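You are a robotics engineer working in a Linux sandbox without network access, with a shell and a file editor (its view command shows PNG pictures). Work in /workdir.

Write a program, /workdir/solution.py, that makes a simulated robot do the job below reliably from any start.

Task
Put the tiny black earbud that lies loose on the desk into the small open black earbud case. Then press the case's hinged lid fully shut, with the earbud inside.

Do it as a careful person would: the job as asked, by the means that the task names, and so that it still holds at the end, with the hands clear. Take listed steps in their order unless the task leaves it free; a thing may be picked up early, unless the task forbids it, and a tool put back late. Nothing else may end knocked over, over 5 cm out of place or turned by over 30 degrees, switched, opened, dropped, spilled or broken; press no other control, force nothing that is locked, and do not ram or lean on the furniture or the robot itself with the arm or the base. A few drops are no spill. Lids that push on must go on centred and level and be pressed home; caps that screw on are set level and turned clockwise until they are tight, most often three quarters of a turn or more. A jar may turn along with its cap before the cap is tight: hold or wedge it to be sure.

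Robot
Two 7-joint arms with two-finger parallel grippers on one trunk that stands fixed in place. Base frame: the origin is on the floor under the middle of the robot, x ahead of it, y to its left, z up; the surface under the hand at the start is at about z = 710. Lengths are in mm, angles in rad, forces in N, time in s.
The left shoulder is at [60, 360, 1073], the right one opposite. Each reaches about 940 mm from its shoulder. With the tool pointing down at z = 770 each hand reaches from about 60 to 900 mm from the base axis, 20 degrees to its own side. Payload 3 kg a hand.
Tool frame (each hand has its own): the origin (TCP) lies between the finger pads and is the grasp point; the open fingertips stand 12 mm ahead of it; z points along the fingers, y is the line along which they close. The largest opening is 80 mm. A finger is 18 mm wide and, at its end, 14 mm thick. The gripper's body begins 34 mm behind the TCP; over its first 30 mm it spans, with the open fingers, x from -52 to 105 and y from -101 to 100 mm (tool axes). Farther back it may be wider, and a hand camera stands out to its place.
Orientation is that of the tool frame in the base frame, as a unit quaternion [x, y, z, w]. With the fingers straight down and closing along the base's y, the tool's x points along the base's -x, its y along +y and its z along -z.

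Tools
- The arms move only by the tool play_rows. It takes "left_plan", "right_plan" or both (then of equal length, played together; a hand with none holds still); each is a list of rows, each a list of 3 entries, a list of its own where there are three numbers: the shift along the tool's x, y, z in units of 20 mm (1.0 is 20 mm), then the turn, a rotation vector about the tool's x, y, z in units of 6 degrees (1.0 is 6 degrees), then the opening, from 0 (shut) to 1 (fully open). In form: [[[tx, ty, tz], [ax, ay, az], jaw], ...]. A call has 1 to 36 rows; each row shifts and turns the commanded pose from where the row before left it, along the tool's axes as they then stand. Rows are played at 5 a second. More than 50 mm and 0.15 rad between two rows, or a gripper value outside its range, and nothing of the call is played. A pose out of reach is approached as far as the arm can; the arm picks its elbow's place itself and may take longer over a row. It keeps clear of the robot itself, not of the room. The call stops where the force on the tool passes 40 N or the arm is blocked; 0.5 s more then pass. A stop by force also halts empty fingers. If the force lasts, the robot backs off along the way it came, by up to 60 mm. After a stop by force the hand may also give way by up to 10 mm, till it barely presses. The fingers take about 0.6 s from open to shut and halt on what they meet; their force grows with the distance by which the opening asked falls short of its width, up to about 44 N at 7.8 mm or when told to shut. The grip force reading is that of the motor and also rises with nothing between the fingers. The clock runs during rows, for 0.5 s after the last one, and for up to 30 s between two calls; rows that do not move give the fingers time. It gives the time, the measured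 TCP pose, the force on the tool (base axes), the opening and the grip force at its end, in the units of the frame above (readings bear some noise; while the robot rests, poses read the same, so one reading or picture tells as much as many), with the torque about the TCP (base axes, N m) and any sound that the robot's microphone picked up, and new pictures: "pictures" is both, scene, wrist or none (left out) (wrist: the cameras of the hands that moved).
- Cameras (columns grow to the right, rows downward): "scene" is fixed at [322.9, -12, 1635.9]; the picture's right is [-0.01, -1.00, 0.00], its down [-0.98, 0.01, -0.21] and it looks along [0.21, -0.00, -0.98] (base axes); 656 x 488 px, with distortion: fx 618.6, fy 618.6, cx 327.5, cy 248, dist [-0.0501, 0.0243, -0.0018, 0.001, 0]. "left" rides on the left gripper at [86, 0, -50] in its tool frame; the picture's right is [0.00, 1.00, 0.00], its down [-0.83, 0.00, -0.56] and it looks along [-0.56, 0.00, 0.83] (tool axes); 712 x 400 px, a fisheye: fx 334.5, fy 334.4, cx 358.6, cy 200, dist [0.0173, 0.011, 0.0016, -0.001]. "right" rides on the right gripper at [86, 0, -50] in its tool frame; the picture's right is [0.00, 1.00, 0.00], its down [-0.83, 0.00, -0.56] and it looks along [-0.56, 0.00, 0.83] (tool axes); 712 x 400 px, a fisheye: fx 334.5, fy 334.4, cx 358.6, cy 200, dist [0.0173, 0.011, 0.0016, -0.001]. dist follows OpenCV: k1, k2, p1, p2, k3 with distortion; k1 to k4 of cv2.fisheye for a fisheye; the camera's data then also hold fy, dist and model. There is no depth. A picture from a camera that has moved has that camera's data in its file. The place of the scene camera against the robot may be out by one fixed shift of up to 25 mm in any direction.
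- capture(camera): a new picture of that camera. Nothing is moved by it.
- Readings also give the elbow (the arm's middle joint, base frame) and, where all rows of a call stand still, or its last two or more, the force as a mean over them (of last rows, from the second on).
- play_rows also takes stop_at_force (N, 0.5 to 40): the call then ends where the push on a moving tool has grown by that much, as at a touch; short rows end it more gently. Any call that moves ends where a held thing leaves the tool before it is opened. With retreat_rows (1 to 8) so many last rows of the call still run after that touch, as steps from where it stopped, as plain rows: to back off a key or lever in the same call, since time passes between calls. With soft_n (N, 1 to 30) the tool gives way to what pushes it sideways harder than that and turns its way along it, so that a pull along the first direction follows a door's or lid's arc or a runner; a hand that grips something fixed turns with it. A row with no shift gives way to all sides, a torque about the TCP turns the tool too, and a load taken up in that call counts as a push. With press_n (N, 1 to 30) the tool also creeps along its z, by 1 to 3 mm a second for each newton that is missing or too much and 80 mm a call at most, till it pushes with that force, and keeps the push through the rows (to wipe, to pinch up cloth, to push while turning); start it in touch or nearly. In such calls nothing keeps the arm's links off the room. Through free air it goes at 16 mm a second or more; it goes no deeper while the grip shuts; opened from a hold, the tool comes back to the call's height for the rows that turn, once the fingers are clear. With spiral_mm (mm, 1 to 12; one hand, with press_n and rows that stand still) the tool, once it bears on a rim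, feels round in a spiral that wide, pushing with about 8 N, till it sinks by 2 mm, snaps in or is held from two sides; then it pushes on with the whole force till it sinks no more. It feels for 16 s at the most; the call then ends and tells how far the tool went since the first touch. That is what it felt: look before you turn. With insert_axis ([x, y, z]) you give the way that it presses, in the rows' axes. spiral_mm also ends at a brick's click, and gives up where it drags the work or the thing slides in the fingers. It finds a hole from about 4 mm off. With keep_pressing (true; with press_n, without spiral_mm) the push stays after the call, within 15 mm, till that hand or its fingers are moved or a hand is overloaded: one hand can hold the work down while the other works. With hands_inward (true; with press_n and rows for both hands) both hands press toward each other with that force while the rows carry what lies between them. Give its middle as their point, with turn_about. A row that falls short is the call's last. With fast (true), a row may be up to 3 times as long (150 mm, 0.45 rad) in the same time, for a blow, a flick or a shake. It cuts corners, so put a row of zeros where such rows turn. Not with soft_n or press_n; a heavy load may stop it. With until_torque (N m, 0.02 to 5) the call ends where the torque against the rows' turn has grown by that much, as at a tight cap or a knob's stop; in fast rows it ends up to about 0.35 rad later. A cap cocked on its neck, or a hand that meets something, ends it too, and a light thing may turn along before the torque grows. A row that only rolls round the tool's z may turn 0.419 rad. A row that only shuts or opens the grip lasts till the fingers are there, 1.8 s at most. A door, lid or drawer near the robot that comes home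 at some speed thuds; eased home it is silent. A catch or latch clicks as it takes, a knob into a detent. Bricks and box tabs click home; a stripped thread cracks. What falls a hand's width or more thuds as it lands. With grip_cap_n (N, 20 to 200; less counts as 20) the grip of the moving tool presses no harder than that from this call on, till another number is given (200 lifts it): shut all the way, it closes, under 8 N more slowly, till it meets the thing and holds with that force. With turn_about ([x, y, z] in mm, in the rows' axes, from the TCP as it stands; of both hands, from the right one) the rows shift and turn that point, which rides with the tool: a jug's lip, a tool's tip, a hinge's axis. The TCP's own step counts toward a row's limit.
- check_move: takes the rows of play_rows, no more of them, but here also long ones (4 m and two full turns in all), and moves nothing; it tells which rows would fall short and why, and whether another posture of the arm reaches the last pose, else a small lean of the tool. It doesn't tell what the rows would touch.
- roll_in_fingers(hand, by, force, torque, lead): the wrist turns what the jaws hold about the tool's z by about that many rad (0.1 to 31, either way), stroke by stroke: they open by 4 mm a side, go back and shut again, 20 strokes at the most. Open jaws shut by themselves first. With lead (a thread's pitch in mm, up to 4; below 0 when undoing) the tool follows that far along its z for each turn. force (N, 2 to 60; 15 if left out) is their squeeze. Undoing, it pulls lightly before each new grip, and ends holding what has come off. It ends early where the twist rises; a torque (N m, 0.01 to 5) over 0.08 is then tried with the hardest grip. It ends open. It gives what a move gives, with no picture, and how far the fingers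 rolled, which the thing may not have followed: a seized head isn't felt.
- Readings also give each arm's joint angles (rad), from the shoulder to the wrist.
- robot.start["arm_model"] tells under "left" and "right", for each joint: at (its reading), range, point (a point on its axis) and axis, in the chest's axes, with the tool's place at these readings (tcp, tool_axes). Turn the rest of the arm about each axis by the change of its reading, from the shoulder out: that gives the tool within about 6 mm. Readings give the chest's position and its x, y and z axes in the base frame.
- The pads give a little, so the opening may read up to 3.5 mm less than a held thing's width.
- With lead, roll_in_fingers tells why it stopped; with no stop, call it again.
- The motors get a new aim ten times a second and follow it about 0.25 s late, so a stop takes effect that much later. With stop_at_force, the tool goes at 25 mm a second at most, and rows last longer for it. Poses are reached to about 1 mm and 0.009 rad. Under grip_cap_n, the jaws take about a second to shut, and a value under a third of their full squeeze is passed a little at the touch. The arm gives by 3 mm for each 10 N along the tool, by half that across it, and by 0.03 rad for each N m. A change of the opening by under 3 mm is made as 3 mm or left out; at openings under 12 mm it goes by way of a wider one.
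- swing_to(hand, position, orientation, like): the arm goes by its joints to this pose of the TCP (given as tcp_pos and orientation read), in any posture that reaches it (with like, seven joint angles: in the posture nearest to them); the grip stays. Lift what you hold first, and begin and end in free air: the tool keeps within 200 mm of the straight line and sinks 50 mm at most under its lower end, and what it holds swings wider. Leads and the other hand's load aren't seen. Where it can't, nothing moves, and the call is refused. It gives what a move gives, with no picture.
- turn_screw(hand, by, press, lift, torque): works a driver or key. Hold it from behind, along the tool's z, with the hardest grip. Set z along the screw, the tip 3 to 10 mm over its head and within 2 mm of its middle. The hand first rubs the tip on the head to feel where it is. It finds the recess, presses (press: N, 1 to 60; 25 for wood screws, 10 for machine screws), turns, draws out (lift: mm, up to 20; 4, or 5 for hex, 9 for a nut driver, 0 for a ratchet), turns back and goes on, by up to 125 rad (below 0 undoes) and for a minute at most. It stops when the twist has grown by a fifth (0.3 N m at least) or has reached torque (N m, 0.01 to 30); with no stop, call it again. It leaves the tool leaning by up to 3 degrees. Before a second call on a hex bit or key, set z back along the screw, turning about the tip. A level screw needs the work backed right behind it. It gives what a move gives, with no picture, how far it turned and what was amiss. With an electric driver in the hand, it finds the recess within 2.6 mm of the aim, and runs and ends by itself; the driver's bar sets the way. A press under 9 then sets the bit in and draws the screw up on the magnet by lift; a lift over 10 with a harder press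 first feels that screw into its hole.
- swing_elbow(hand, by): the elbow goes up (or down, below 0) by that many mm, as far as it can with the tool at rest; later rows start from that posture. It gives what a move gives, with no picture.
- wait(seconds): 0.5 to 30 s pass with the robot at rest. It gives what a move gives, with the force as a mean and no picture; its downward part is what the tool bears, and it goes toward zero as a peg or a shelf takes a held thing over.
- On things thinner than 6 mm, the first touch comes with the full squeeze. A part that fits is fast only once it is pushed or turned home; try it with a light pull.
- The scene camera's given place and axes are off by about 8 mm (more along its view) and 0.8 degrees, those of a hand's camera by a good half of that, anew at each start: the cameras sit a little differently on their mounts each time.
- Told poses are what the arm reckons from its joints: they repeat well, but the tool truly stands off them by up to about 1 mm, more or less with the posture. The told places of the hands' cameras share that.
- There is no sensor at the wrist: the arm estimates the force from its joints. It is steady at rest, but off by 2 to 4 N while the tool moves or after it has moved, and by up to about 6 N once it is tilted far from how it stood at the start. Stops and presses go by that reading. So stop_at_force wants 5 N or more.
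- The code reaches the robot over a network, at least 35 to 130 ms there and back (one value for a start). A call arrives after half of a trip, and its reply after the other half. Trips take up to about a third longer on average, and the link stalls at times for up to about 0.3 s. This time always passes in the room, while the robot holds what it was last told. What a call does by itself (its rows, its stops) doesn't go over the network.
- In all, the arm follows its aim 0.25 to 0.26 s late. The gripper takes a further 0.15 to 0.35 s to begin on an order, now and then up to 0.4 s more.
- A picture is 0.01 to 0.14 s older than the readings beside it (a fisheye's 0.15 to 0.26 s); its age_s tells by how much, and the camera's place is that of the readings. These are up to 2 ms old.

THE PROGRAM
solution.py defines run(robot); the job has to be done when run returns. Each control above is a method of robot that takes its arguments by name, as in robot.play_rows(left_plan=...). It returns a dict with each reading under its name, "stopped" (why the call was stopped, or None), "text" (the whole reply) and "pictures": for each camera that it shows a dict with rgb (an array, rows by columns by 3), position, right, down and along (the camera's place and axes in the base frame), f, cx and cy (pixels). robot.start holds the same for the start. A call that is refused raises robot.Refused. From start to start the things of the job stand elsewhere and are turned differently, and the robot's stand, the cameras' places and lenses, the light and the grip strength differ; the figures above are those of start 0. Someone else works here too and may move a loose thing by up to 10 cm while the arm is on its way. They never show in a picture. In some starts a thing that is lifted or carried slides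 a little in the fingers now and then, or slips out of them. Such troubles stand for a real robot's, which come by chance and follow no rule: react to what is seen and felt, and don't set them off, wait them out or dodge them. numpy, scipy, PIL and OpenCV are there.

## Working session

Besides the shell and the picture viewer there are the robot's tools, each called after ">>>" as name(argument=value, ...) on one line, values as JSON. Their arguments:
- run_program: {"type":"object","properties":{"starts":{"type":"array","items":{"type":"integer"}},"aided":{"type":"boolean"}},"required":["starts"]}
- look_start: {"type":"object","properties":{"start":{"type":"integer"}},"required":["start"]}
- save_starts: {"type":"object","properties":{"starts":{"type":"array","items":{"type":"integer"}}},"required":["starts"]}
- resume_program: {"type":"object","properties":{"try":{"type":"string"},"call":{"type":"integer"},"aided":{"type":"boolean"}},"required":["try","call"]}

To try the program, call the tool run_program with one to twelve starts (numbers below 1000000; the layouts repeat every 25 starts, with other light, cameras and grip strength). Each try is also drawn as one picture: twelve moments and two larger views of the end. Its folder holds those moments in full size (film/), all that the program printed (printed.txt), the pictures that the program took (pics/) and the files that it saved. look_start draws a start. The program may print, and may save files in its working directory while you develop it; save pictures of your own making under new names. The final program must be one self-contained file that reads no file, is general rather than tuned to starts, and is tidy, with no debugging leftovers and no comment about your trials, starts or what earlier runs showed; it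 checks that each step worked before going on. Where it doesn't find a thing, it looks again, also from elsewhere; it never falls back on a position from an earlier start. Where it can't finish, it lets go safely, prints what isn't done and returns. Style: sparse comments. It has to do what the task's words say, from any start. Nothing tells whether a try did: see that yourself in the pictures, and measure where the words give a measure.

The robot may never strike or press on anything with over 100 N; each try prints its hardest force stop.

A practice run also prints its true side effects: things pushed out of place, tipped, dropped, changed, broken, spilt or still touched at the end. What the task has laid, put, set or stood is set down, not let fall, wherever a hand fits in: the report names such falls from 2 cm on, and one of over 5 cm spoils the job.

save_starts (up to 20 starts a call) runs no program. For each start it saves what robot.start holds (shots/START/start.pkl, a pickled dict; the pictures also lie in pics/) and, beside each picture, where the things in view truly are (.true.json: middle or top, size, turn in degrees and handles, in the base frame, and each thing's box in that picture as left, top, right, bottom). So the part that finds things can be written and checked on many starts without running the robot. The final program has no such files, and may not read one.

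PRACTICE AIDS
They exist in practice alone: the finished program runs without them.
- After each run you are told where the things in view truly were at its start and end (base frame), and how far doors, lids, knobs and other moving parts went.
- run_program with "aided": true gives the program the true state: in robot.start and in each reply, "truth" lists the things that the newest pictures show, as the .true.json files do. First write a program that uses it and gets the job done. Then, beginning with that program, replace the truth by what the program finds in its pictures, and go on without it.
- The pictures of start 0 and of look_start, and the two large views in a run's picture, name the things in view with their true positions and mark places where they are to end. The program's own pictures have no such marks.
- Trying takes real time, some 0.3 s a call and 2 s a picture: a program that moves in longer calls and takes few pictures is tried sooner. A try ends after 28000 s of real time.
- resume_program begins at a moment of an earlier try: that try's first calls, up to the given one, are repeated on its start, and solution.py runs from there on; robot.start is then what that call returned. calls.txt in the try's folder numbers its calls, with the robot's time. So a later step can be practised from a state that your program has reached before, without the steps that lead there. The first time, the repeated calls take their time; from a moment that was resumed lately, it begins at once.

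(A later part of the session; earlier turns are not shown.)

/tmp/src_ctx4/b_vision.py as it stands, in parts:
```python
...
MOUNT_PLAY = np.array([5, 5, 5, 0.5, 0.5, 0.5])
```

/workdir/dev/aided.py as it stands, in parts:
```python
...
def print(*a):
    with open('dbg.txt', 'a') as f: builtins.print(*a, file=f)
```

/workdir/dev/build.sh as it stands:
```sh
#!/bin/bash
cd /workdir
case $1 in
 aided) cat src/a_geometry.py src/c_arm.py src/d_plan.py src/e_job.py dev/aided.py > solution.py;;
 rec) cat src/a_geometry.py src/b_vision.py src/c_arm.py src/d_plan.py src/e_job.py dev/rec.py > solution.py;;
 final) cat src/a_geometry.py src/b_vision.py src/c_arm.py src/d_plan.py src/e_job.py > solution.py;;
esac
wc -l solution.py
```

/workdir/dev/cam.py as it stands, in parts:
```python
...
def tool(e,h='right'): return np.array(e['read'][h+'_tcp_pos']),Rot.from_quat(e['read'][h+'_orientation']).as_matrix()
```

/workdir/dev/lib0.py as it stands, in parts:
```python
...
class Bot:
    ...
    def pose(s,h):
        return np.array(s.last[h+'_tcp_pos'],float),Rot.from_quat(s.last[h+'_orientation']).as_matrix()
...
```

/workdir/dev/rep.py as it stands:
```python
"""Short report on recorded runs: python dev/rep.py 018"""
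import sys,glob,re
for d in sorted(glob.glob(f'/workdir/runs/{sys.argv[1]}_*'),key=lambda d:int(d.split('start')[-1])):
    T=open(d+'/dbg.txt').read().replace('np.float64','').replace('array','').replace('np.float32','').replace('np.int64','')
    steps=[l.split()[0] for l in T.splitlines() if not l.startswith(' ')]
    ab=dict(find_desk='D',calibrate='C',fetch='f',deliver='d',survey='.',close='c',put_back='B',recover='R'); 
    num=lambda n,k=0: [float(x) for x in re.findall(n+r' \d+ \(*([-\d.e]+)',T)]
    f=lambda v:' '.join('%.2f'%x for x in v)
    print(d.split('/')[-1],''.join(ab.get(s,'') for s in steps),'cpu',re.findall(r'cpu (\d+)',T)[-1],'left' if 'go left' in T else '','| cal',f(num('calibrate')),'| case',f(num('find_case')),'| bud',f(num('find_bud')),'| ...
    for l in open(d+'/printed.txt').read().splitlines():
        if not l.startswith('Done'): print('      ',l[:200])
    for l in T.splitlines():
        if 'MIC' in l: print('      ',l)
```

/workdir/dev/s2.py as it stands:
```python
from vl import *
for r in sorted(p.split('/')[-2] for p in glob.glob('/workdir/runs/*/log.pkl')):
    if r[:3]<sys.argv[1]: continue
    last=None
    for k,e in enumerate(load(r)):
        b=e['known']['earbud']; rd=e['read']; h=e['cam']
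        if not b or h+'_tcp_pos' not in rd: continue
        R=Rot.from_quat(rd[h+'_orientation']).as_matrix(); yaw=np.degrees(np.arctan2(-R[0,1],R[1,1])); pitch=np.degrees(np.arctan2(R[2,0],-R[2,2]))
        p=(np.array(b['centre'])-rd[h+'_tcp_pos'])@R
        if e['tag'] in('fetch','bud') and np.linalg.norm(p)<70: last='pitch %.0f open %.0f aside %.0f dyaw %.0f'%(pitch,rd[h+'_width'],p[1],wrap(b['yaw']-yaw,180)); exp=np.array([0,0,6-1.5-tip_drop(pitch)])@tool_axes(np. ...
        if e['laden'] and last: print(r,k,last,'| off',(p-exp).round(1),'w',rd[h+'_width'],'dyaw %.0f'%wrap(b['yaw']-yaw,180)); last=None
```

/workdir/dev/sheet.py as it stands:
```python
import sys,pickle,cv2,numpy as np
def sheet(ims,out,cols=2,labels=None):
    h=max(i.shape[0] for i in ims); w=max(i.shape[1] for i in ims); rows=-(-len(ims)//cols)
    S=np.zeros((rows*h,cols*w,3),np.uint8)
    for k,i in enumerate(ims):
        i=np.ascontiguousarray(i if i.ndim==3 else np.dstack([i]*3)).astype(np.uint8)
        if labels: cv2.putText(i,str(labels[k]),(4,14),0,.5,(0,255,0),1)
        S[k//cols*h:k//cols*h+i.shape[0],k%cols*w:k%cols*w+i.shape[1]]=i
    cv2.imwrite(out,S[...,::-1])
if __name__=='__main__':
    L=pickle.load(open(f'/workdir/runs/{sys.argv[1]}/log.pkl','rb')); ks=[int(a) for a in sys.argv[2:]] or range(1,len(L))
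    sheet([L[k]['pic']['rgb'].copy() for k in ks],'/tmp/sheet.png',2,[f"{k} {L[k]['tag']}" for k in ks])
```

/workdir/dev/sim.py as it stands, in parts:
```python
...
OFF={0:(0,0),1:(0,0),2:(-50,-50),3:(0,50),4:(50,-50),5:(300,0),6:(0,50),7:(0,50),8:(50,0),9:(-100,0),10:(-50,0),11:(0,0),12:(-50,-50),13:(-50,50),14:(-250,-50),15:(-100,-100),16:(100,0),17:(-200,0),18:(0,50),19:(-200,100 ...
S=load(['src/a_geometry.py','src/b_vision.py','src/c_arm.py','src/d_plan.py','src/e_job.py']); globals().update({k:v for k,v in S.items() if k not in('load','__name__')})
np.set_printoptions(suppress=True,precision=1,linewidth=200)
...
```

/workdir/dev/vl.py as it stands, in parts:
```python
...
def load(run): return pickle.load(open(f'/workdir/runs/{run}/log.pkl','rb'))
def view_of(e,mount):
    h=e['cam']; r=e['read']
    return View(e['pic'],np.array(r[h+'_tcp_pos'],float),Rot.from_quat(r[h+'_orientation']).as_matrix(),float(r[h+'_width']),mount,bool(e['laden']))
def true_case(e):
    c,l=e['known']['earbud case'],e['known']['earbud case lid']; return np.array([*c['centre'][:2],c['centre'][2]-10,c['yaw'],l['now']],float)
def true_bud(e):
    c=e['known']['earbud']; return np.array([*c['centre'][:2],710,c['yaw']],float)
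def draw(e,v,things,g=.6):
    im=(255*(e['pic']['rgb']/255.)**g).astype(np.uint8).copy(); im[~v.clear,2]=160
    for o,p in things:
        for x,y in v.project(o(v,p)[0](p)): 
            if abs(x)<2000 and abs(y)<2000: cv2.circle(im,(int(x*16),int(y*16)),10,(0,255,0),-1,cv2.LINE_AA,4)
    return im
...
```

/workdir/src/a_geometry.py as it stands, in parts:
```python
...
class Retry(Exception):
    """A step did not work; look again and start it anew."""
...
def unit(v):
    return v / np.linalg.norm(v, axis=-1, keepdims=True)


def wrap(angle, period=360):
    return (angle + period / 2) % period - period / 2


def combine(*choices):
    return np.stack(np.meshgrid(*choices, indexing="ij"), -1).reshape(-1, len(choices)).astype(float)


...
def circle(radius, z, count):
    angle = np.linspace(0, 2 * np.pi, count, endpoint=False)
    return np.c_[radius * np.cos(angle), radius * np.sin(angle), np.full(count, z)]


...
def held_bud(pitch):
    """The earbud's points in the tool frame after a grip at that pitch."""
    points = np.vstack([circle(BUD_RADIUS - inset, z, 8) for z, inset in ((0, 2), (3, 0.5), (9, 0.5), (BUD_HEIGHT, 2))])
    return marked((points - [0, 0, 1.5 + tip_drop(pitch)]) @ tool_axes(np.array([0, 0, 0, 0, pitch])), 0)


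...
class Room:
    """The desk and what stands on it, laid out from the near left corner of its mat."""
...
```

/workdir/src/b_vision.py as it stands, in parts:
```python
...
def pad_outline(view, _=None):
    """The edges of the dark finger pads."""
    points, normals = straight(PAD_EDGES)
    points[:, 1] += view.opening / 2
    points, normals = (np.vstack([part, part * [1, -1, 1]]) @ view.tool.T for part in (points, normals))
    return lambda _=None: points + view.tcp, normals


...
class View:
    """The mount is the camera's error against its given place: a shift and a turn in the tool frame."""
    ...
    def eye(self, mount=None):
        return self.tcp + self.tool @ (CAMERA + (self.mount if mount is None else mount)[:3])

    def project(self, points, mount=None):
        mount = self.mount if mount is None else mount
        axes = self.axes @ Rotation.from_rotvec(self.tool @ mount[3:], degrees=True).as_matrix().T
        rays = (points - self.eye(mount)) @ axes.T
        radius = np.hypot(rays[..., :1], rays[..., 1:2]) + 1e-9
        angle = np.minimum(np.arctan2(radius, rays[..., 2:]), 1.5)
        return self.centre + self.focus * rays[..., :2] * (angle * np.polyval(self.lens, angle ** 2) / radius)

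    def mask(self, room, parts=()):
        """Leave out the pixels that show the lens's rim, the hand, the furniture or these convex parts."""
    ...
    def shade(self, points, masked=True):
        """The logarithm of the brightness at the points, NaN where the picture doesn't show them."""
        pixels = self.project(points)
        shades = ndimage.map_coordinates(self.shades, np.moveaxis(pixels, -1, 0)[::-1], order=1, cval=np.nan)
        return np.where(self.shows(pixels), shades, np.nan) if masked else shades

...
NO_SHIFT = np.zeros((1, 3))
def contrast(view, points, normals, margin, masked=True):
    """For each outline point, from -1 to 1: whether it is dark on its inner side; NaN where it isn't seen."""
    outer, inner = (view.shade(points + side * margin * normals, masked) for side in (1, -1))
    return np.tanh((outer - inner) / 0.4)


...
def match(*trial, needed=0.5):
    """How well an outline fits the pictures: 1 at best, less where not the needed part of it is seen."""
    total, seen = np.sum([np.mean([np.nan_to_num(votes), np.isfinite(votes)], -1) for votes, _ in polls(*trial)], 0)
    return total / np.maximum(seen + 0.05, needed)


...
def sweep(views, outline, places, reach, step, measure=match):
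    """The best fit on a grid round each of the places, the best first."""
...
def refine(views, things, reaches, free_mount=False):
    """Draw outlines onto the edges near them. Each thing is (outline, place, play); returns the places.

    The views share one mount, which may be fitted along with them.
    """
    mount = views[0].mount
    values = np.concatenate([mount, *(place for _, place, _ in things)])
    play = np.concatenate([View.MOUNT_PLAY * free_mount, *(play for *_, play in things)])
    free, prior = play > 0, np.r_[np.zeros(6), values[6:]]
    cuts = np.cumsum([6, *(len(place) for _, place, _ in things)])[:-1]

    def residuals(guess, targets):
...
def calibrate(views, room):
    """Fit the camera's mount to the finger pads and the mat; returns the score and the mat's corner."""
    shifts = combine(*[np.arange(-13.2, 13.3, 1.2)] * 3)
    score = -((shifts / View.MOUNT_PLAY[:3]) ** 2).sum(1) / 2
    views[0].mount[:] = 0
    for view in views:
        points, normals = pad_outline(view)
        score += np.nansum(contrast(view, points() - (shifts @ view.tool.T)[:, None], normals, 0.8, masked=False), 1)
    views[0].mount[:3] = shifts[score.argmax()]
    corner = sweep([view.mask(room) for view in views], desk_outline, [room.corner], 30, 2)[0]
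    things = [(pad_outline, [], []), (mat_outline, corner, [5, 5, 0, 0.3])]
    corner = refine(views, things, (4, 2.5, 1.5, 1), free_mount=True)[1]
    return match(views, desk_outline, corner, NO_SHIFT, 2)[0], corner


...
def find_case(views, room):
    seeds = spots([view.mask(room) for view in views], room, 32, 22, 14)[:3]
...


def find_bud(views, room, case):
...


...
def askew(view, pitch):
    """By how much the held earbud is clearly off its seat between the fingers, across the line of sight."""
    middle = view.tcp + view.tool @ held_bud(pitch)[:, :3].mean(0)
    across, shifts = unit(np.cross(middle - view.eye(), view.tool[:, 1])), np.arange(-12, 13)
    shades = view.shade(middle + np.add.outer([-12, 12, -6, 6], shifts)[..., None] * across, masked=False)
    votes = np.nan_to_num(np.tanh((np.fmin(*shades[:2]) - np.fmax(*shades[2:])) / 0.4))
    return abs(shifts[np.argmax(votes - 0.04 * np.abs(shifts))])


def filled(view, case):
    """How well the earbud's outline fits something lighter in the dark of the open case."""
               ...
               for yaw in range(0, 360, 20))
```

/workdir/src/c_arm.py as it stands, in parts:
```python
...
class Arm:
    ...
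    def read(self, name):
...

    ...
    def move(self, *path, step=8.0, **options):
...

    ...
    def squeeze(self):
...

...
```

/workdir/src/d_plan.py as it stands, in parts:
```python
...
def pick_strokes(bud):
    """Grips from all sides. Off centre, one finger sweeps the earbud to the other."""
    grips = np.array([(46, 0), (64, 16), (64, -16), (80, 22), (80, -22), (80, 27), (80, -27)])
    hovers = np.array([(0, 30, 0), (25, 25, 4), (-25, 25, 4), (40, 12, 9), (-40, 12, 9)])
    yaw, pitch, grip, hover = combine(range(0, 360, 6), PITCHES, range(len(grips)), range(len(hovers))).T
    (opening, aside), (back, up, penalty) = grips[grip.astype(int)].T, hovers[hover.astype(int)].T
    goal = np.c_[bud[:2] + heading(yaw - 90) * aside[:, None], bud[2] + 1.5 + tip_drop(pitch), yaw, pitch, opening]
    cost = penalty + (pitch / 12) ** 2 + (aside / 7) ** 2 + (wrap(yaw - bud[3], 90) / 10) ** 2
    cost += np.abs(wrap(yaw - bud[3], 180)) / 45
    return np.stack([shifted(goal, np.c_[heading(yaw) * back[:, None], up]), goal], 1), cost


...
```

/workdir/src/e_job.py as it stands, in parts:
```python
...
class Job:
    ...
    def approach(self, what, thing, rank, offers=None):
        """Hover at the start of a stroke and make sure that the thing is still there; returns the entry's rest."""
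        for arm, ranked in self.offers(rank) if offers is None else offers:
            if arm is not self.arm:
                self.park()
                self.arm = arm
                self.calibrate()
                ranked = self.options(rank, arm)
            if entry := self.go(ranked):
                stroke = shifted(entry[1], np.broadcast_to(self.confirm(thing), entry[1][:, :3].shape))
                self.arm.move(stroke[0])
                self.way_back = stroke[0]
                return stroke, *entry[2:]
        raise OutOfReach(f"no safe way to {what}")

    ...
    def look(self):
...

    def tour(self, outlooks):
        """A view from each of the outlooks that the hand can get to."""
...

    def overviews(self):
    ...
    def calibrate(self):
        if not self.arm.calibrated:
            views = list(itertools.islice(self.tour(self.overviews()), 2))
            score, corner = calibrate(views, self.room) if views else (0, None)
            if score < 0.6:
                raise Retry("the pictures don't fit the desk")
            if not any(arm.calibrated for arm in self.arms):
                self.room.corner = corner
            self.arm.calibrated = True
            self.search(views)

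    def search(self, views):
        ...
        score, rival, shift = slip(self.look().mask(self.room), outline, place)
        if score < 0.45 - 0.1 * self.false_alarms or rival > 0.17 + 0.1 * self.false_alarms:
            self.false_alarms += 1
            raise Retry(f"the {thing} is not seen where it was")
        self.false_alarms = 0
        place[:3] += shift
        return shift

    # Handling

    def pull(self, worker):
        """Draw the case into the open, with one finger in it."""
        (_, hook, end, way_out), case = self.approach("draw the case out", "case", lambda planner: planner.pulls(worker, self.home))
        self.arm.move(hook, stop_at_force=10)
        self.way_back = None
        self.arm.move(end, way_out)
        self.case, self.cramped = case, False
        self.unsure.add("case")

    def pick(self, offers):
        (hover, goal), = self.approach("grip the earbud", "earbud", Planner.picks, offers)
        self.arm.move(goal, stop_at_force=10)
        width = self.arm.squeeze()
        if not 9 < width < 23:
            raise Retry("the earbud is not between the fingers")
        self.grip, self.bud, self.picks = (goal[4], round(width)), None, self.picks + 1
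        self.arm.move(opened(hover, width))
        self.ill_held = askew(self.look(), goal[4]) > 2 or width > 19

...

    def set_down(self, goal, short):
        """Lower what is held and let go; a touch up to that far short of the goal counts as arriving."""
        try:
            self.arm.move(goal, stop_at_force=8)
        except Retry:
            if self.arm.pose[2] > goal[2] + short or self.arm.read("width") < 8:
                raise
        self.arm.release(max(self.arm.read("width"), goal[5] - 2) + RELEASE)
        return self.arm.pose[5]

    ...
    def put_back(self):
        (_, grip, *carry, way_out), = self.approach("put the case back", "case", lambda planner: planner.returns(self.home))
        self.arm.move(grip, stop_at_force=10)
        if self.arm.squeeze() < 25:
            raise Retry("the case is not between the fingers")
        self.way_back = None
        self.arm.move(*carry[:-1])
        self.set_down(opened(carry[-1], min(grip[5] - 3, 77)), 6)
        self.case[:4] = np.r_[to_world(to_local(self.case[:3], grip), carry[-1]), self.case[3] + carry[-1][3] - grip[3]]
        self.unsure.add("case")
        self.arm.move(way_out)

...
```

```bash
cd /workdir/dev; export OMP_NUM_THREADS=1; python s2.py 023; cat > z4.py <<'E'
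from vl import *
ims=[];lab=[]
for r in sorted(p.split('/')[-2] for p in glob.glob('/workdir/runs/023*/log.pkl')):
    for k,e in enumerate(load(r)):
        if e['laden'] and e['tag']=='fetch':
            v=view_of(e,e['mount']); R=v.tool; pitch=np.degrees(np.arctan2(R[2,0],-R[2,2]))
            mid=v.tcp+R@held_bud(pitch)[:,:3].mean(0); x,y=v.project(mid).astype(int)
            im=(255*(e['pic']['rgb']/255.)**.55).astype(np.uint8)[y-80:y+80,x-80:x+80].copy()
            im=cv2.resize(im,None,fx=2,fy=2,interpolation=cv2.INTER_CUBIC)
            across=unit(np.cross(mid-v.eye(),R[:,1]))
            for d in(-12,-6,0,6,12):
                q=(v.project(mid+d*across)-[x-80,y-80])*2; cv2.circle(im,tuple(q.astype(int)),2,(255,0,0),-1)
            ims.append(im); lab.append(f"{r[-3:]} {k} p{pitch:.0f} a{askew(v,pitch)}")
sheet(ims,'/tmp/sheet.png',4,lab)
E
python z4.py
```

```text
023_start104 4 pitch -24 open 14 aside -0 dyaw -1 | off [ 1.4 -0.2 -0.3] w 14.5 dyaw -1
023_start104 11 pitch -18 open 17 aside 1 dyaw 89 | off [-3.   1.   0.5] w 17.3 dyaw 89
023_start104 14 pitch -18 open 17 aside 1 dyaw -90 | off [-2.1  1.   0.7] w 17.3 dyaw -90
023_start107 4 pitch -6 open 14 aside 0 dyaw -0 | off [-2.7  0.1  0.1] w 14.5 dyaw -0
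023_start109 4 pitch -18 open 22 aside 0 dyaw 58 | off [-0.4  0.4  0.2] w 22.2 dyaw 58
023_start109 7 pitch -12 open 14 aside 1 dyaw -0 | off [0.9 0.7 0.6] w 14.4 dyaw -0
023_start114 4 pitch 0 open 22 aside -0 dyaw 65 | off [-2.  -0.2 -1.5] w 21.8 dyaw 65
023_start114 9 pitch -0 open 14 aside -1 dyaw -0 | off [ 0.7 -0.7 -1. ] w 14.4 dyaw -0
023_start117 6 pitch 42 open 17 aside -0 dyaw -89 | off [-2.6 -0.4 -2. ] w 17.4 dyaw -89
023_start119 4 pitch -12 open 22 aside -0 dyaw 66 | off [ 0.6 -0.1 -0.7] w 21.6 dyaw 66
023_start119 7 pitch 6 open 17 aside 0 dyaw -89 | off [-1.6  0.4 -0.5] w 17.4 dyaw -89
```

View /tmp/sheet.png

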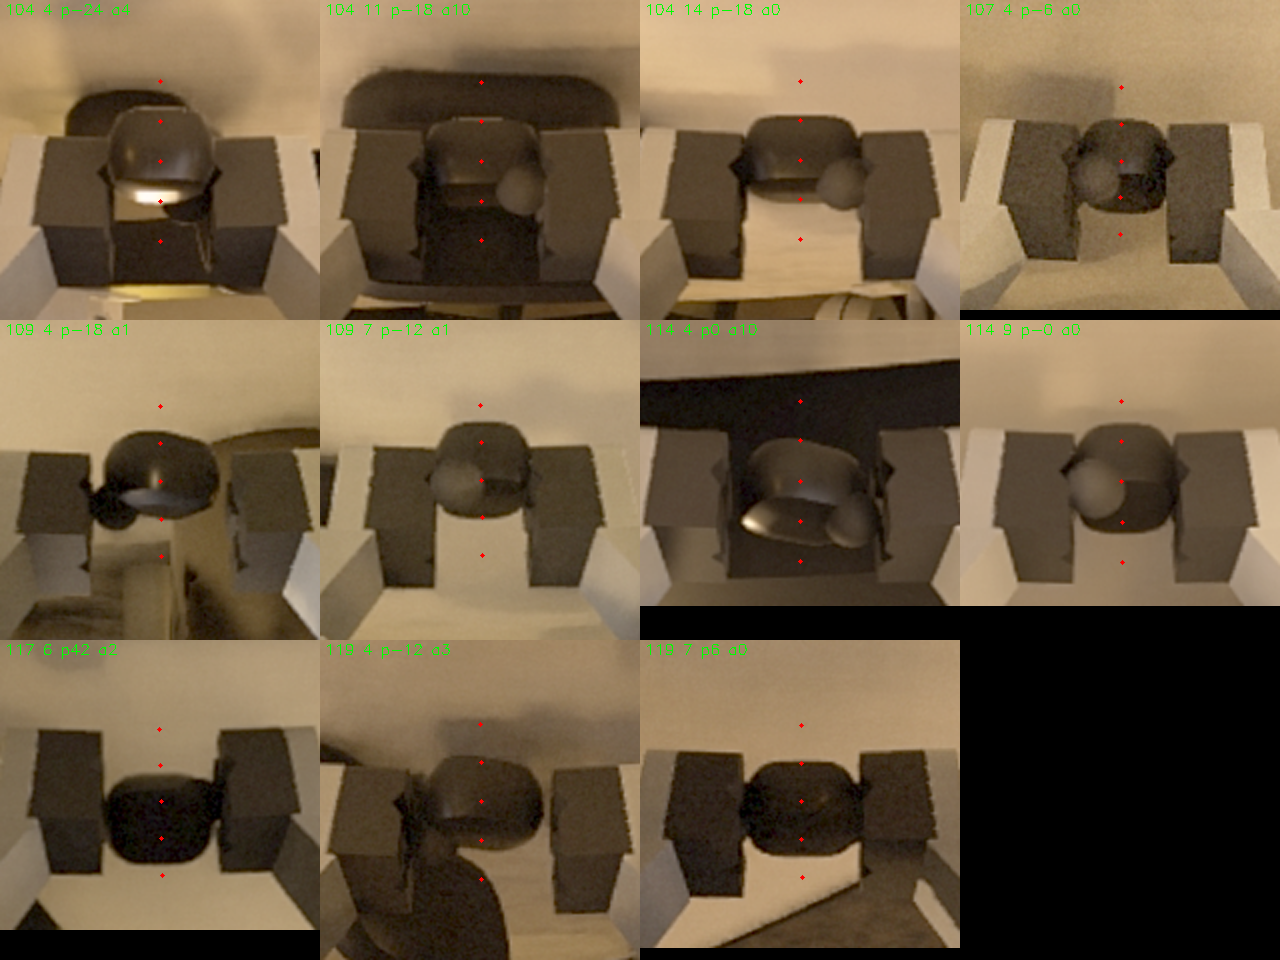

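```bash
cd /workdir/dev; export OMP_NUM_THREADS=1; grep STOP ../runs/023_start114/dbg.txt | cut -c200-; python - <<'E'
import pickle,numpy as np
np.set_printoptions(suppress=True,precision=1,linewidth=200)
M=pickle.load(open('/workdir/runs/023_start114/moves.pkl','rb'))
for m in M:
    if 29<=m['n']<=34: print(m['n'],m['poses'][[0,-1]],len(m['poses']),m['f'],m['j1'])
E
cat > z5.py <<'E'
from vl import *
L=load('023_start117'); room=Room(np.array([245,-100,710,0.])); m=np.zeros(6)
V=[view_of(L[k],m) for k in (1,2)]
print(calibrate(V,room),m)
sc,co=calibrate(V,room)
ims=[draw(L[k],v,[(desk_outline,co),(pad_outline,None)]) for k,v in zip((1,2),V)]
sheet(ims,'/tmp/sheet.png',1)
E
python z5.py
```

```text
pos: [390.2, 440.1, 1079.5] / left_orientation: [0.0, 1.0, 0.0, 0.0] / left_ft_force: [-0.1, 1.0, -1.1] / left_ft_torque: [-0.24, -0.01, 0.07] / left_width: 80.0 / left_grip_force: 0.0 / left_joint angles: [-0.045, -0.681, -0.175, 2.67, -0.12, 1.147, -0.133] / left_elbow: [-76.0, 368.0, 1369.9] / right_tcp_pos: [261.9, -68.8, 722.5] / right_orientation: [0.744, -0.668, -0.001, 0.0] / right_ft_for
31 [[260.4 -68.9 753.5  96.    0.   46. ]
 [261.9 -68.9 753.5  96.    0.   46. ]] 3 [-1.5  0.  -1.4] [ 0.9  0.3  0.   2.8 -0.2  0.  -0.6]
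32 [[261.9 -68.9 753.5  96.    0.   46. ]
 [261.9 -68.9 723.5  96.    0.   46. ]] 6 [-1.2 -1.9 -1. ] [ 0.9  0.5 -0.   2.8 -0.2 -0.1 -0.6]
34 [[261.9 -68.8 722.5  96.2  -0.1  45.1]
 [261.9 -68.9 753.5  96.    0.   45.1]] 6 [-1.6 -1.  -0.9] [ 0.9  0.3  0.   2.8 -0.2  0.  -0.6]
(np.float32(0.6580765), array([235.32, -93.06, 710.  ,  -1.14])) [ 0.3  -3.05 -2.35 -0.25  0.24  0.96]
```

View /tmp/sheet.png

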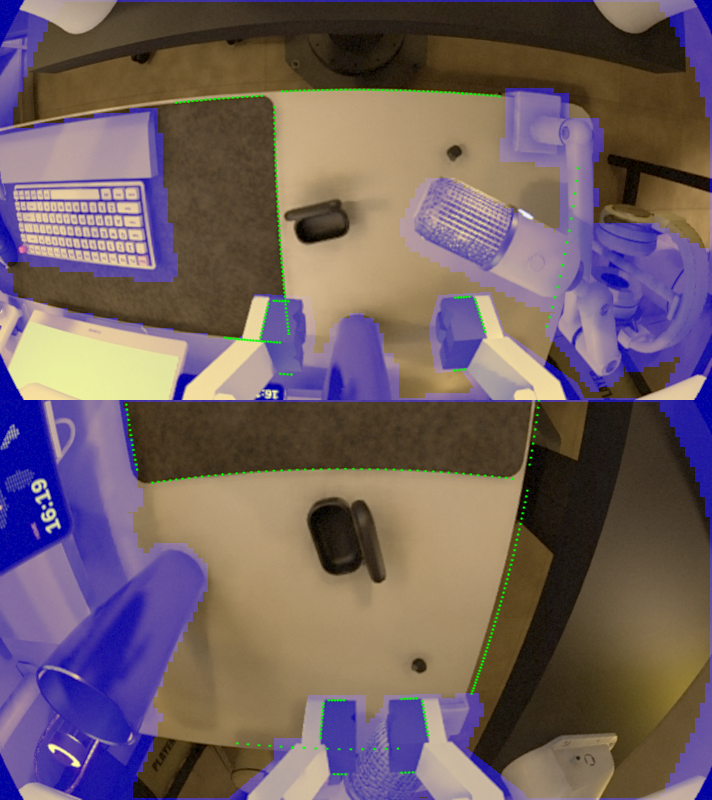

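```bash
cd /workdir/dev; export OMP_NUM_THREADS=1; cat > z5.py <<'E'
from vl import *
L=load('023_start117'); room=Room(np.array([245,-100,710,0.])); m=np.zeros(6)
views=[view_of(L[k],m) for k in (1,2)]
shifts = combine(*[np.arange(-13.2, 13.3, 1.2)] * 3)
score = -((shifts / View.MOUNT_PLAY[:3]) ** 2).sum(1) / 2
for view in views:
    points, normals = pad_outline(view)
    score += np.nansum(contrast(view, points() - (shifts @ view.tool.T)[:, None], normals, 0.8, masked=False), 1)
views[0].mount[:3] = shifts[score.argmax()]; print(m)
corner = sweep([view.mask(room) for view in views], desk_outline, [room.corner], 30, 2)[0]; print(corner, match(views, desk_outline, corner, NO_SHIFT, 2)[0])
ims=[draw(L[k],v,[(desk_outline,corner),(pad_outline,None)]) for k,v in zip((1,2),views)]
for reach in (4,2.5,1.5,1):
    corner = refine(views, [(pad_outline, [], []), (mat_outline, corner, [5, 5, 0, 0.3])], (reach,), free_mount=True)[1]; print(reach,corner,m,match(views, desk_outline, corner, NO_SHIFT, 2)[0])
sheet([cv2.resize(ims[0][60:360,80:480],None,fx=2,fy=2),cv2.resize(ims[1][0:300,200:600],None,fx=2,fy=2)],'/tmp/sheet.png',2)
E
python z5.py
```

```text
[ 1.2 -4.8 -2.4  0.   0.   0. ]
[237. -96. 710.   0.] 0.6614779
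4 [236.39 -94.97 710.    -0.4 ] [ 0.07 -3.67 -2.59  0.09  0.3   0.32] 0.65871316
2.5 [235.96 -93.65 710.    -0.85] [ 0.39 -3.35 -2.39 -0.15  0.19  0.71] 0.65720844
1.5 [235.53 -93.32 710.    -1.05] [ 0.28 -3.13 -2.4  -0.2   0.26  0.86] 0.6591688
1 [235.33 -93.04 710.    -1.14] [ 0.28 -3.04 -2.33 -0.25  0.24  0.96] 0.6576019
```

View /tmp/sheet.png

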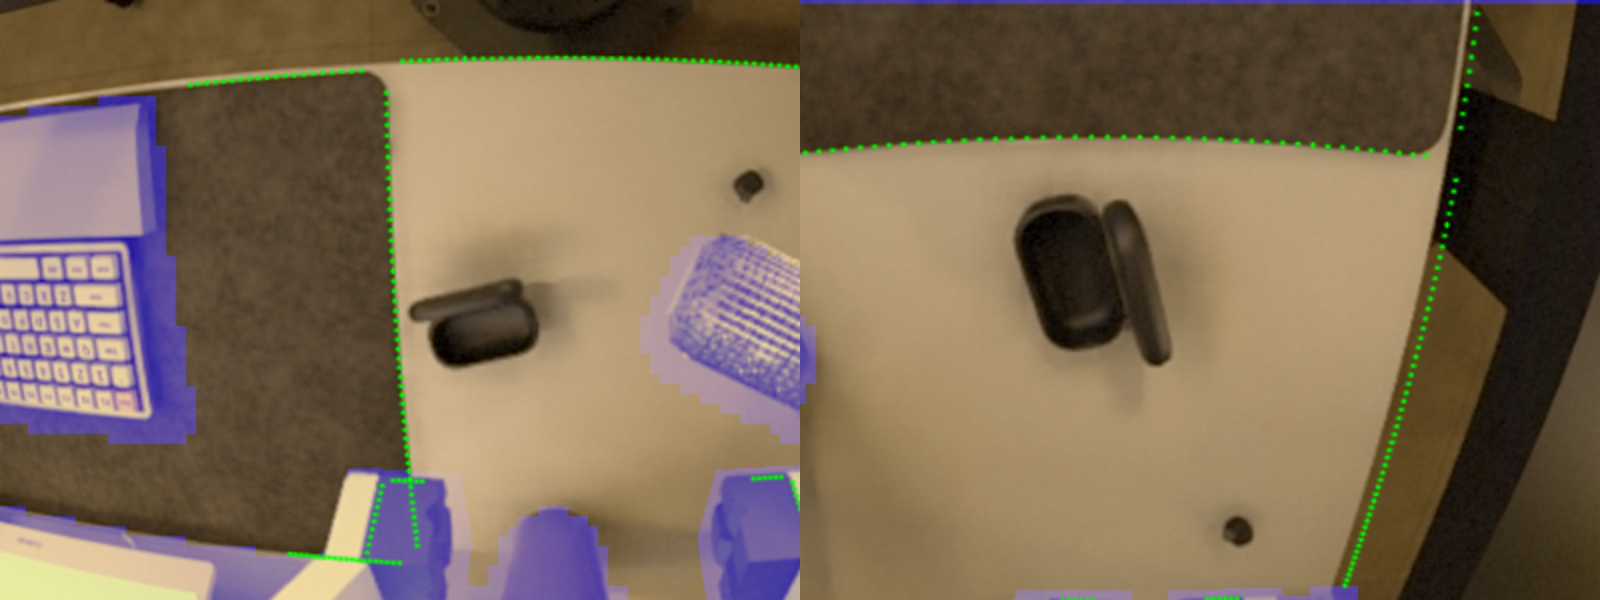

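```bash
cd /workdir; export OMP_NUM_THREADS=1; python - <<'E'
def sub(f,a,b):
    s=open(f).read(); assert s.count(a)==1,(f,a,s.count(a)); open(f,'w').write(s.replace(a,b))
sub('src/b_vision.py','''    things = [(pad_outline, [], []), (mat_outline, corner, [5, 5, 0, 0.3])]
    corner = refine(views, things, (4, 2.5, 1.5, 1), free_mount=True)[1]
''','''    play = [5, 5, 0, 0.3]
    corner, = refine(views, [(desk_outline, corner, play)], (14, 8, 4), free_mount=np.arange(6) > 2)
    corner = refine(views, [(pad_outline, [], []), (mat_outline, corner, play)], (4, 2.5, 1.5, 1), free_mount=True)[1]
''')
sub('src/b_vision.py','''    The views share one mount, which may be fitted along with them.''','''    The views share one mount, which may be fitted along with them, whole or in part.''')
sub('src/e_job.py','''        if not self.arm.calibrated:
            views = list(itertools.islice(self.tour(self.overviews()), 2))
            score, corner = calibrate(views, self.room) if views else (0, None)
            if score < 0.6:
                raise Retry("the pictures don't fit the desk")
            if not any(arm.calibrated for arm in self.arms):
                self.room.corner = corner
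            self.arm.calibrated = True
            self.search(views)
''','''        views, score, corner = [], 0, None
        for view in self.tour(self.overviews()):
            views.append(view)
            if len(views) > 1:
                score, corner = calibrate(views, self.room)
            if score > 0.82:
                break
        if score < 0.6:
            raise Retry("the pictures don't fit the desk")
        if not any(arm.calibrated for arm in self.arms):
            self.room.corner = corner
        self.arm.calibrated = True
        self.search(views)
''')
sub('src/e_job.py','''                self.arm = arm
                self.calibrate()
''','''                self.arm = arm
                if not arm.calibrated:
                    self.calibrate()
''')
sub('src/b_vision.py','''    """By how much the held earbud is clearly off its seat between the fingers, across the line of sight."""
    middle = view.tcp + view.tool @ held_bud(pitch)[:, :3].mean(0)
    across, shifts = unit(np.cross(middle - view.eye(), view.tool[:, 1])), np.arange(-12, 13)
    shades = view.shade(middle + np.add.outer([-12, 12, -6, 6], shifts)[..., None] * across, masked=False)
    votes = np.nan_to_num(np.tanh((np.fmin(*shades[:2]) - np.fmax(*shades[2:])) / 0.4))
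    return abs(shifts[np.argmax(votes - 0.04 * np.abs(shifts))])
''','''    """How much lighter than the finger pads it is at either end of the held earbud's seat between them."""
    middle, line = view.tcp + view.tool @ held_bud(pitch)[:, :3].mean(0), view.tool[:, 1]
    seat = middle + np.outer([-3, 3], unit(np.cross(middle - view.eye(), line)))[:, None] + np.outer(range(-4, 5), line)
    pads = view.tcp + combine([8.75], np.array([-1, 1]) * (view.opening / 2 + 5), range(0, 9, 2)) @ view.tool.T
    return np.median(view.shade(seat, masked=False), 1).max() - np.median(view.shade(pads, masked=False))
''')
E
cd dev; cat > z6.py <<'E'
from vl import *
OFF={0:(0,0),1:(0,0),2:(-50,-50),3:(0,50),4:(50,-50),5:(300,0),6:(0,50),7:(0,50),8:(50,0),9:(-100,0),10:(-50,0),11:(0,0),12:(-50,-50),13:(-50,50),14:(-250,-50),15:(-100,-100),16:(100,0),17:(-200,0),18:(0,50),19:(-200,100),20:(0,50),21:(-200,0),22:(-50,50),23:(0,0),24:(0,-50)}
room=Room(np.zeros(4))
for r in sorted(p.split('/')[-2] for p in glob.glob('/workdir/runs/*/log.pkl')):
    if r[:3]<'017': continue
    L=load(r); n=int(r.split('start')[1]); C=[e for e in L if e['tag']=='calibrate'][:2]
    if len(C)<2: continue
    room.corner=C[0]['corner'].copy(); m=np.zeros(6); V=[view_of(e,m) for e in C]
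    s,c=calibrate(V,room); room.corner=c; out=''
    if C[0]['known']['earbud case'] and C[0]['known']['earbud']:
        s1,ca=find_case(V,room); s2,b=find_bud(V,room,ca); out='case %.2f %s bud %.2f %s'%(s1,(ca-true_case(C[0]))[:2].round(1),s2,(b-true_bud(C[0]))[:2].round(1))
    A=[]
    for e in L:
        if e['laden']:
            v=view_of(e,m if e['cam']==C[0]['cam'] else e['mount']); R=v.tool; A.append('%s%.2f'%(e['tag'][0],askew(v,np.degrees(np.arctan2(R[2,0],-R[2,2])))))
    print(r,'%.2f'%s,(c-[442.5+OFF[n%25][0],-92.5+OFF[n%25][1],710,0])[[0,1,3]].round(1),m[3:],out,*A,flush=True)
E
python z6.py
```

```text
017_start100 0.91 [ 0.8 -0.8 -0. ] [-0.6  -0.47 -0.06] case 0.96 [-0.6 -0.7] bud 0.95 [ 0.3 -0.4] d0.01
018_start101 0.93 [ 0.1 -0.4  0. ] [-0.02 -0.01 -0.12] case 0.96 [-0.9  0.2] bud 0.94 [-0.2 -0.2] d-0.08 s0.55 d0.36
018_start102 0.92 [ 0.  -0.1 -0.1] [-0.12 -0.48 -0.1 ] case 0.95 [-0.3  0.6] bud 0.95 [-0.6  0.7] d1.32
018_start103 0.89 [ 1.2 -0.2 -0. ] [-0.07 -0.26 -0.27] case 0.91 [0.3 0. ] bud 0.95 [0.6 0. ]
018_start104 0.93 [-0.1 -0.3 -0.2] [-0.28 -0.36 -0.01] case 0.96 [-0.4 -0.5] bud 0.94 [-0.3 -0.3] d0.14
018_start105 0.91 [ 0.3 -0.7 -0.3] [-0.46 -0.33  0.48] case 0.92 [-0.2 -0.5] bud 0.94 [ 0.5 -0.5] d0.05
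018_start106 0.80 [ 1.1 -0.5  0. ] [-0.29 -0.03 -0.52] case 0.92 [-0.2  0.2] bud 0.94 [0.2 0. ]
018_start107 0.91 [ 0.8 -0.3  0. ] [ 0.14 -0.01  0.24] case 0.87 [0.2 0.1] bud 0.96 [0.7 0.5] d-0.44
018_start108 0.92 [ 0.6  0.1 -0.1] [-0.22  0.44 -0.04] case 0.95 [-0.   0.3] bud 0.96 [ 0.7 -0. ] d0.04
020_start101 0.93 [ 1.4 -0.6  0.2] [ 0.07 -0.1  -0.36] case 0.96 [-0.8  0.2] bud 0.94 [0.7 0.2] d0.05
020_start102 0.92 [-0.8  0.4 -0.3] [-0.25 -0.45  0.07] case 0.95 [-0.6  0.4] bud 0.95 [-0.8  1.2] d1.45
020_start103 0.90 [ 1.1 -0.4 -0. ] [-0.04 -0.28 -0.2 ] case 0.91 [ 0.6 -0. ] bud 0.96 [ 0.8 -0.1] d-1.02
020_start104 0.92 [-0.1 -0.2 -0.2] [-0.3  -0.35  0.03] case 0.96 [-0.3 -0.5] bud 0.95 [-0.4 -0.4] d0.15
020_start106 0.80 [ 1.  -0.8  0. ] [-0.26  0.02 -0.5 ] case 0.92 [-0.2  0. ] bud 0.94 [ 0.1 -0.2] d-0.24
020_start107 0.91 [ 0.2  0.5 -0.2] [ 0.04 -0.02  0.41] case 0.87 [-0.2  0.3] bud 0.96 [0.6 0.4] d-0.12 s-0.08 s1.08 d1.03 s0.49 d0.96 s0.48 d0.90 s1.06 d0.90 s0.60 s0.26
023_start104 0.92 [ 0.5 -0.8 -0.1] [-0.18 -0.36 -0.15] case 0.96 [-0.4 -0.8] bud 0.95 [-0.2 -0.5] f-0.21 f-0.21 f-0.32 d0.03
023_start107 0.91 [ 0.3 -0.1 -0.1] [0.09 0.03 0.35] case 0.87 [-0.   0.1] bud 0.96 [0.6 0.3] f-0.28 d0.19
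023_start109 0.91 [-1.4  1.  -0.6] [-0.49  0.11  0.05] case 0.96 [-1.  -0.7] bud 0.96 [-0.9 -1.6] f0.15 f-0.27 d0.38
023_start114 0.90 [ 0.1  0.2 -0.2] [-0.07 -0.54  0.02] case 0.96 [ 0.2 -0. ] bud 0.95 [-0.3  0.5] f-0.25 f-0.25 d-0.26
023_start117 0.92 [-1.8  1.7 -0.9] [-0.63 -0.61  0.52] case 0.95 [-1.8 -0.3] bud 0.96 [0.6 1.2] f0.08
023_start119 0.94 [2.1 0.7 0.1] [-0.49 -0.03  0.11] case 0.95 [1.7 1.4] bud 0.96 [1.3 1.5] f-0.33 f-0.09 d-0.42
```

```bash
cd /workdir; export OMP_NUM_THREADS=1; python - <<'E'
def sub(f,a,b):
    s=open(f).read(); assert s.count(a)==1,(f,a,s.count(a)); open(f,'w').write(s.replace(a,b))
sub('src/b_vision.py','play = [5, 5, 0, 0.3]','play = [5, 5, 0, 0.1]')
sub('src/e_job.py','askew(self.look(), goal[4]) > 2 or','askew(self.look(), goal[4]) > 0.6 or')
sub('src/d_plan.py','(wrap(yaw - bud[3], 90) / 10) ** 2','(wrap(yaw - bud[3], 90) / 7) ** 2')
sub('src/e_job.py','''        self.arm.move(goal, stop_at_force=10)
        width = self.arm.squeeze()
''','''        self.lower(goal, 2)
        width = self.arm.squeeze()
''')
sub('src/e_job.py','''    def set_down(self, goal, short):
        """Lower what is held and let go; a touch up to that far short of the goal counts as arriving."""
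        try:
            self.arm.move(goal, stop_at_force=8)
        except Retry:
            if self.arm.pose[2] > goal[2] + short or self.arm.read("width") < 8:
                raise
        self.arm.release''','''    def set_down(self, goal, short):
        self.lower(goal, short)
        if self.arm.read("width") < 8:
            raise Retry("nothing is between the fingers")
        self.arm.release''')
sub('src/e_job.py','''    # Handling

''','''    # Handling

    def lower(self, goal, short):
        """Go down gently; a touch up to that far short of the goal counts as arriving."""
        try:
            self.arm.move(goal, stop_at_force=9)
        except Retry:
            if self.arm.pose[2] > goal[2] + short:
                raise

''')
sub('src/e_job.py','''        self.arm.move(hook, stop_at_force=10)
''','''        self.lower(hook, 1)
''')
sub('src/e_job.py','''        self.arm.move(grip, stop_at_force=10)
''','''        self.lower(grip, 2)
''')
E
cd dev; python z6.py | cut -c1-110 | tail -8;  cat > z4.py <<'E'
from vl import *
ims=[];lab=[]
for r,ks in (('018_start102',None),('020_start102',None),('020_start107',None),('018_start101',None)):
    for k,e in enumerate(load(r)):
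        if e['laden'] and len([l for l in lab if l.startswith(r[:3]+r[-3:])])<4:
            v=view_of(e,e['mount']); R=v.tool; pitch=np.degrees(np.arctan2(R[2,0],-R[2,2]))
            mid=v.tcp+R@held_bud(pitch)[:,:3].mean(0); x,y=v.project(mid).astype(int)
            im=(255*(e['pic']['rgb']/255.)**.55).astype(np.uint8)[y-60:y+60,x-60:x+60].copy()
            im=cv2.resize(im,None,fx=2,fy=2,interpolation=cv2.INTER_CUBIC)
            across=unit(np.cross(mid-v.eye(),R[:,1]))
            for d in(-3,3):
                q=(v.project(mid+d*across)-[x-60,y-60])*2; cv2.circle(im,tuple(q.astype(int)),2,(255,0,0),-1)
            ims.append(im); lab.append(f"{r[:3]}{r[-3:]} {k} p{pitch:.0f} a{askew(v,pitch):.2f}")
sheet(ims,'/tmp/sheet.png',5,lab)
E
python z4.py
```

```text
020_start106 0.80 [ 1.  -0.8  0. ] [-0.26  0.02 -0.51] case 0.92 [-0.2  0. ] bud 0.94 [ 0.  -0.2] d-0.24
020_start107 0.91 [ 0.4  0.3 -0. ] [ 0.07 -0.03  0.32] case 0.87 [-0.1  0.5] bud 0.96 [0.6 0.7] d-0.12 s-0.09 
023_start104 0.92 [ 0.5 -0.9 -0. ] [-0.15 -0.35 -0.19] case 0.96 [-0.4 -0.8] bud 0.95 [-0.2 -0.5] f-0.21 f-0.2
023_start107 0.91 [ 0.3 -0.2 -0. ] [0.09 0.03 0.34] case 0.87 [-0.   0.1] bud 0.96 [0.5 0.3] f-0.28 d0.19
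023_start109 0.91 [-1.4  0.9 -0.6] [-0.48  0.12  0.04] case 0.96 [-0.9 -0.7] bud 0.96 [-1.  -1.6] f0.15 f-0.27
023_start114 0.90 [ 0.4 -0.1 -0.1] [-0.03 -0.55 -0.11] case 0.95 [0.1 0.2] bud 0.95 [-0.2  0.2] f-0.25 f-0.25 
023_start117 0.92 [-1.8  1.8 -0.9] [-0.64 -0.61  0.53] case 0.95 [-1.8 -0.3] bud 0.96 [0.6 1.3] f0.08
023_start119 0.94 [ 1.9  0.7 -0. ] [-0.51 -0.01  0.16] case 0.95 [1.6 1.2] bud 0.96 [1.3 1.4] f-0.33 f-0.09 d-
```

View /tmp/sheet.png

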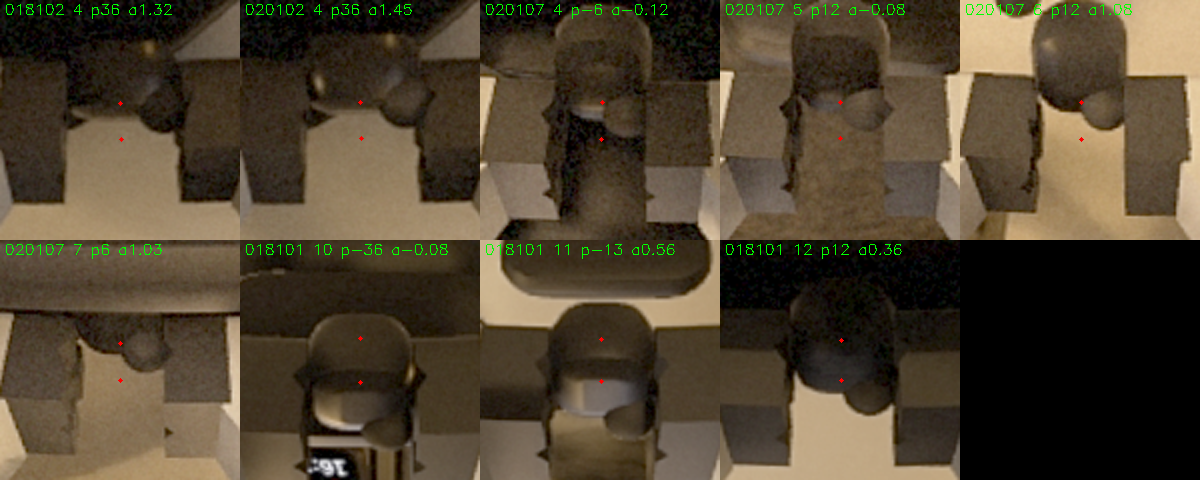

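```bash
cd /workdir; export OMP_NUM_THREADS=1; sed -i 's/play = \[5, 5, 0, 0.1\]/play = [5, 5, 0, 0.02]/' src/b_vision.py; cd dev; (python z6.py | cut -c1-105 > /tmp/z6.txt) & cd /workdir/dev; cat > z7.py <<'E'
from vl import *
room=Room(np.zeros(4))
for r in sorted(p.split('/')[-2] for p in glob.glob('/workdir/runs/*/log.pkl')):
    if r[:3]<'020' or r[:3] in('021','022'): continue
    out=[]
    for k,e in enumerate(load(r)):
        if e['tag']=='survey' and e['known']['earbud case'] and e['known']['earbud case lid'] and e['known']['earbud case lid']['now']>90:
            c=true_case(e); b=e['known']['earbud']; ins=b and np.hypot(*(np.array(b['centre'][:2])-c[:2]))<25 and b['centre'][2]<730
            out.append('%s%.2f'%('IN' if ins else 'e' if b else '?',filled(view_of(e,e['mount']),c)))
    print(r,*out,flush=True)
E
python z7.py; wait; cat /tmp/z6.txt
```

```text
020_start101 e0.62 IN0.71
020_start102 IN0.65
020_start103 IN0.77
020_start104 IN0.80
020_start106 IN0.47
020_start107 e0.51 e0.60 e0.70 e0.66 e0.54 e0.66 e0.51 ?0.46
023_start104 e0.52 e0.58 e0.66 e-0.00 IN0.71
023_start107 IN0.85
023_start109 e0.61 IN0.80
023_start114 e0.61 e0.58 IN0.72
023_start117 e0.53 e0.57 ?0.66
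023_start119 e0.58 IN0.86
017_start100 0.91 [ 0.9 -0.8 -0. ] [-0.6  -0.48 -0.08] case 0.95 [-0.6 -0.6] bud 0.95 [ 0.4 -0.4] d0.01
018_start101 0.93 [ 0.1 -0.4  0. ] [-0.02 -0.01 -0.11] case 0.96 [-0.9  0.2] bud 0.95 [-0.2 -0.1] d-0.08 
018_start102 0.92 [ 0.1 -0.3 -0. ] [-0.1  -0.49 -0.15] case 0.95 [-0.2  0.7] bud 0.95 [-0.6  0.7] d1.32
018_start103 0.89 [ 1.3 -0.2  0. ] [-0.06 -0.27 -0.29] case 0.90 [ 0.4 -0. ] bud 0.95 [0.6 0.1]
018_start104 0.93 [ 0.4 -0.7 -0. ] [-0.2  -0.38 -0.2 ] case 0.96 [-0.4 -0.6] bud 0.94 [-0.2 -0.1] d0.14
018_start105 0.91 [ 0.9 -1.1  0. ] [-0.42 -0.38  0.27] case 0.89 [-0.3 -0.3] bud 0.94 [ 0.4 -0.4] d0.05
018_start106 0.80 [ 1.  -0.5 -0. ] [-0.29 -0.01 -0.51] case 0.91 [-0.2  0.1] bud 0.94 [ 0.2 -0. ]
018_start107 0.91 [ 0.7 -0.3 -0. ] [0.13 0.   0.27] case 0.87 [0.2 0. ] bud 0.96 [0.7 0.4] d-0.44
018_start108 0.92 [ 0.9 -0.1 -0. ] [-0.19  0.42 -0.14] case 0.95 [-0.1  0.2] bud 0.96 [0.8 0.2] d0.04
020_start101 0.93 [ 1.  -0.2  0. ] [-0.01 -0.09 -0.19] case 0.96 [-0.6  0.3] bud 0.94 [ 0.5 -0. ] d0.06
020_start102 0.92 [-0.2 -0.1 -0. ] [-0.16 -0.47 -0.14] case 0.95 [-0.5  1. ] bud 0.95 [-1.   0.9] d1.44
020_start103 0.90 [ 1.1 -0.4  0. ] [-0.05 -0.28 -0.21] case 0.91 [ 0.6 -0. ] bud 0.96 [ 0.7 -0.1] d-1.01
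020_start104 0.92 [ 0.5 -0.7 -0. ] [-0.21 -0.38 -0.18] case 0.96 [-0.3 -0.7] bud 0.95 [-0.3 -0.2] d0.15
020_start106 0.80 [ 0.9 -0.8  0. ] [-0.27  0.03 -0.49] case 0.92 [-0.2  0. ] bud 0.94 [ 0.1 -0.1] d-0.24
020_start107 0.91 [ 0.5  0.2 -0. ] [ 0.09 -0.04  0.28] case 0.87 [-0.   0.5] bud 0.96 [0.6 0.8] d-0.12 s-
023_start104 0.92 [ 0.6 -0.9 -0. ] [-0.15 -0.36 -0.21] case 0.96 [-0.4 -0.8] bud 0.95 [-0.2 -0.4] f-0.21 
023_start107 0.91 [ 0.4 -0.2 -0. ] [0.1  0.03 0.31] case 0.87 [0.  0.1] bud 0.96 [0.6 0.4] f-0.28 d0.20
023_start109 0.91 [ 0.2 -0.2 -0. ] [-0.23  0.03 -0.53] case 0.96 [-0.8 -0.4] bud 0.96 [-0.7 -0.1] f0.14 f
023_start114 0.90 [ 0.6 -0.3 -0. ] [ 0.   -0.57 -0.18] case 0.95 [0.3 0.4] bud 0.95 [-0.1  0.1] f-0.24 f-
023_start117 0.92 [ 0.2  0.1 -0. ] [-0.29 -0.71 -0.25] case 0.95 [-1.   0.5] bud 0.96 [-0.6  0.5] f0.07
023_start119 0.94 [ 1.9  0.8 -0. ] [-0.51 -0.01  0.17] case 0.95 [1.6 1.2] bud 0.96 [1.3 1.4] f-0.33 f-0.
```

```bash
cd /workdir; export OMP_NUM_THREADS=1; sed -i "s/'| askew',\*map(int,num('askew'))/'| askew',f(num('askew'))/" dev/rep.py; (cd dev; python sim.py 9 14 | cut -c1-200 & python sim.py 19 7 | cut -c1-200; wait); dev/build.sh rec
```

```text
9 ok room 12 j 0.33 rows 279 laden 27 z49 stray 0.00 t19 grip[p-24 r13 o64 d4] put[p-24 r26 fall18 tilt0] shut[p0 r22] shut[p-24 r24]
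14 ok room 9 j 0.13 rows 330 laden 62 z132 stray 0.00 t13 grip[p0 r33 o46 d25] put[p0 r10 fall18 tilt0] shut[p-6 r20] shut[p0 r23]
19 ok room 11 j 0.34 rows 339 laden 55 z188 stray 0.00 t24 grip[p-12 r23 o64 d22] put[p-12 r11 fall18 tilt0] shut[p0 r20] shut[p0 r27]
7 ok room 10 j 0.29 rows 294 laden 28 z46 stray 0.00 t12 grip[p-6 r10 o80 d-32] put[p0 r31 fall1 tilt6] shut[p0 r35] shut[p0 r27]
1532 solution.py
```

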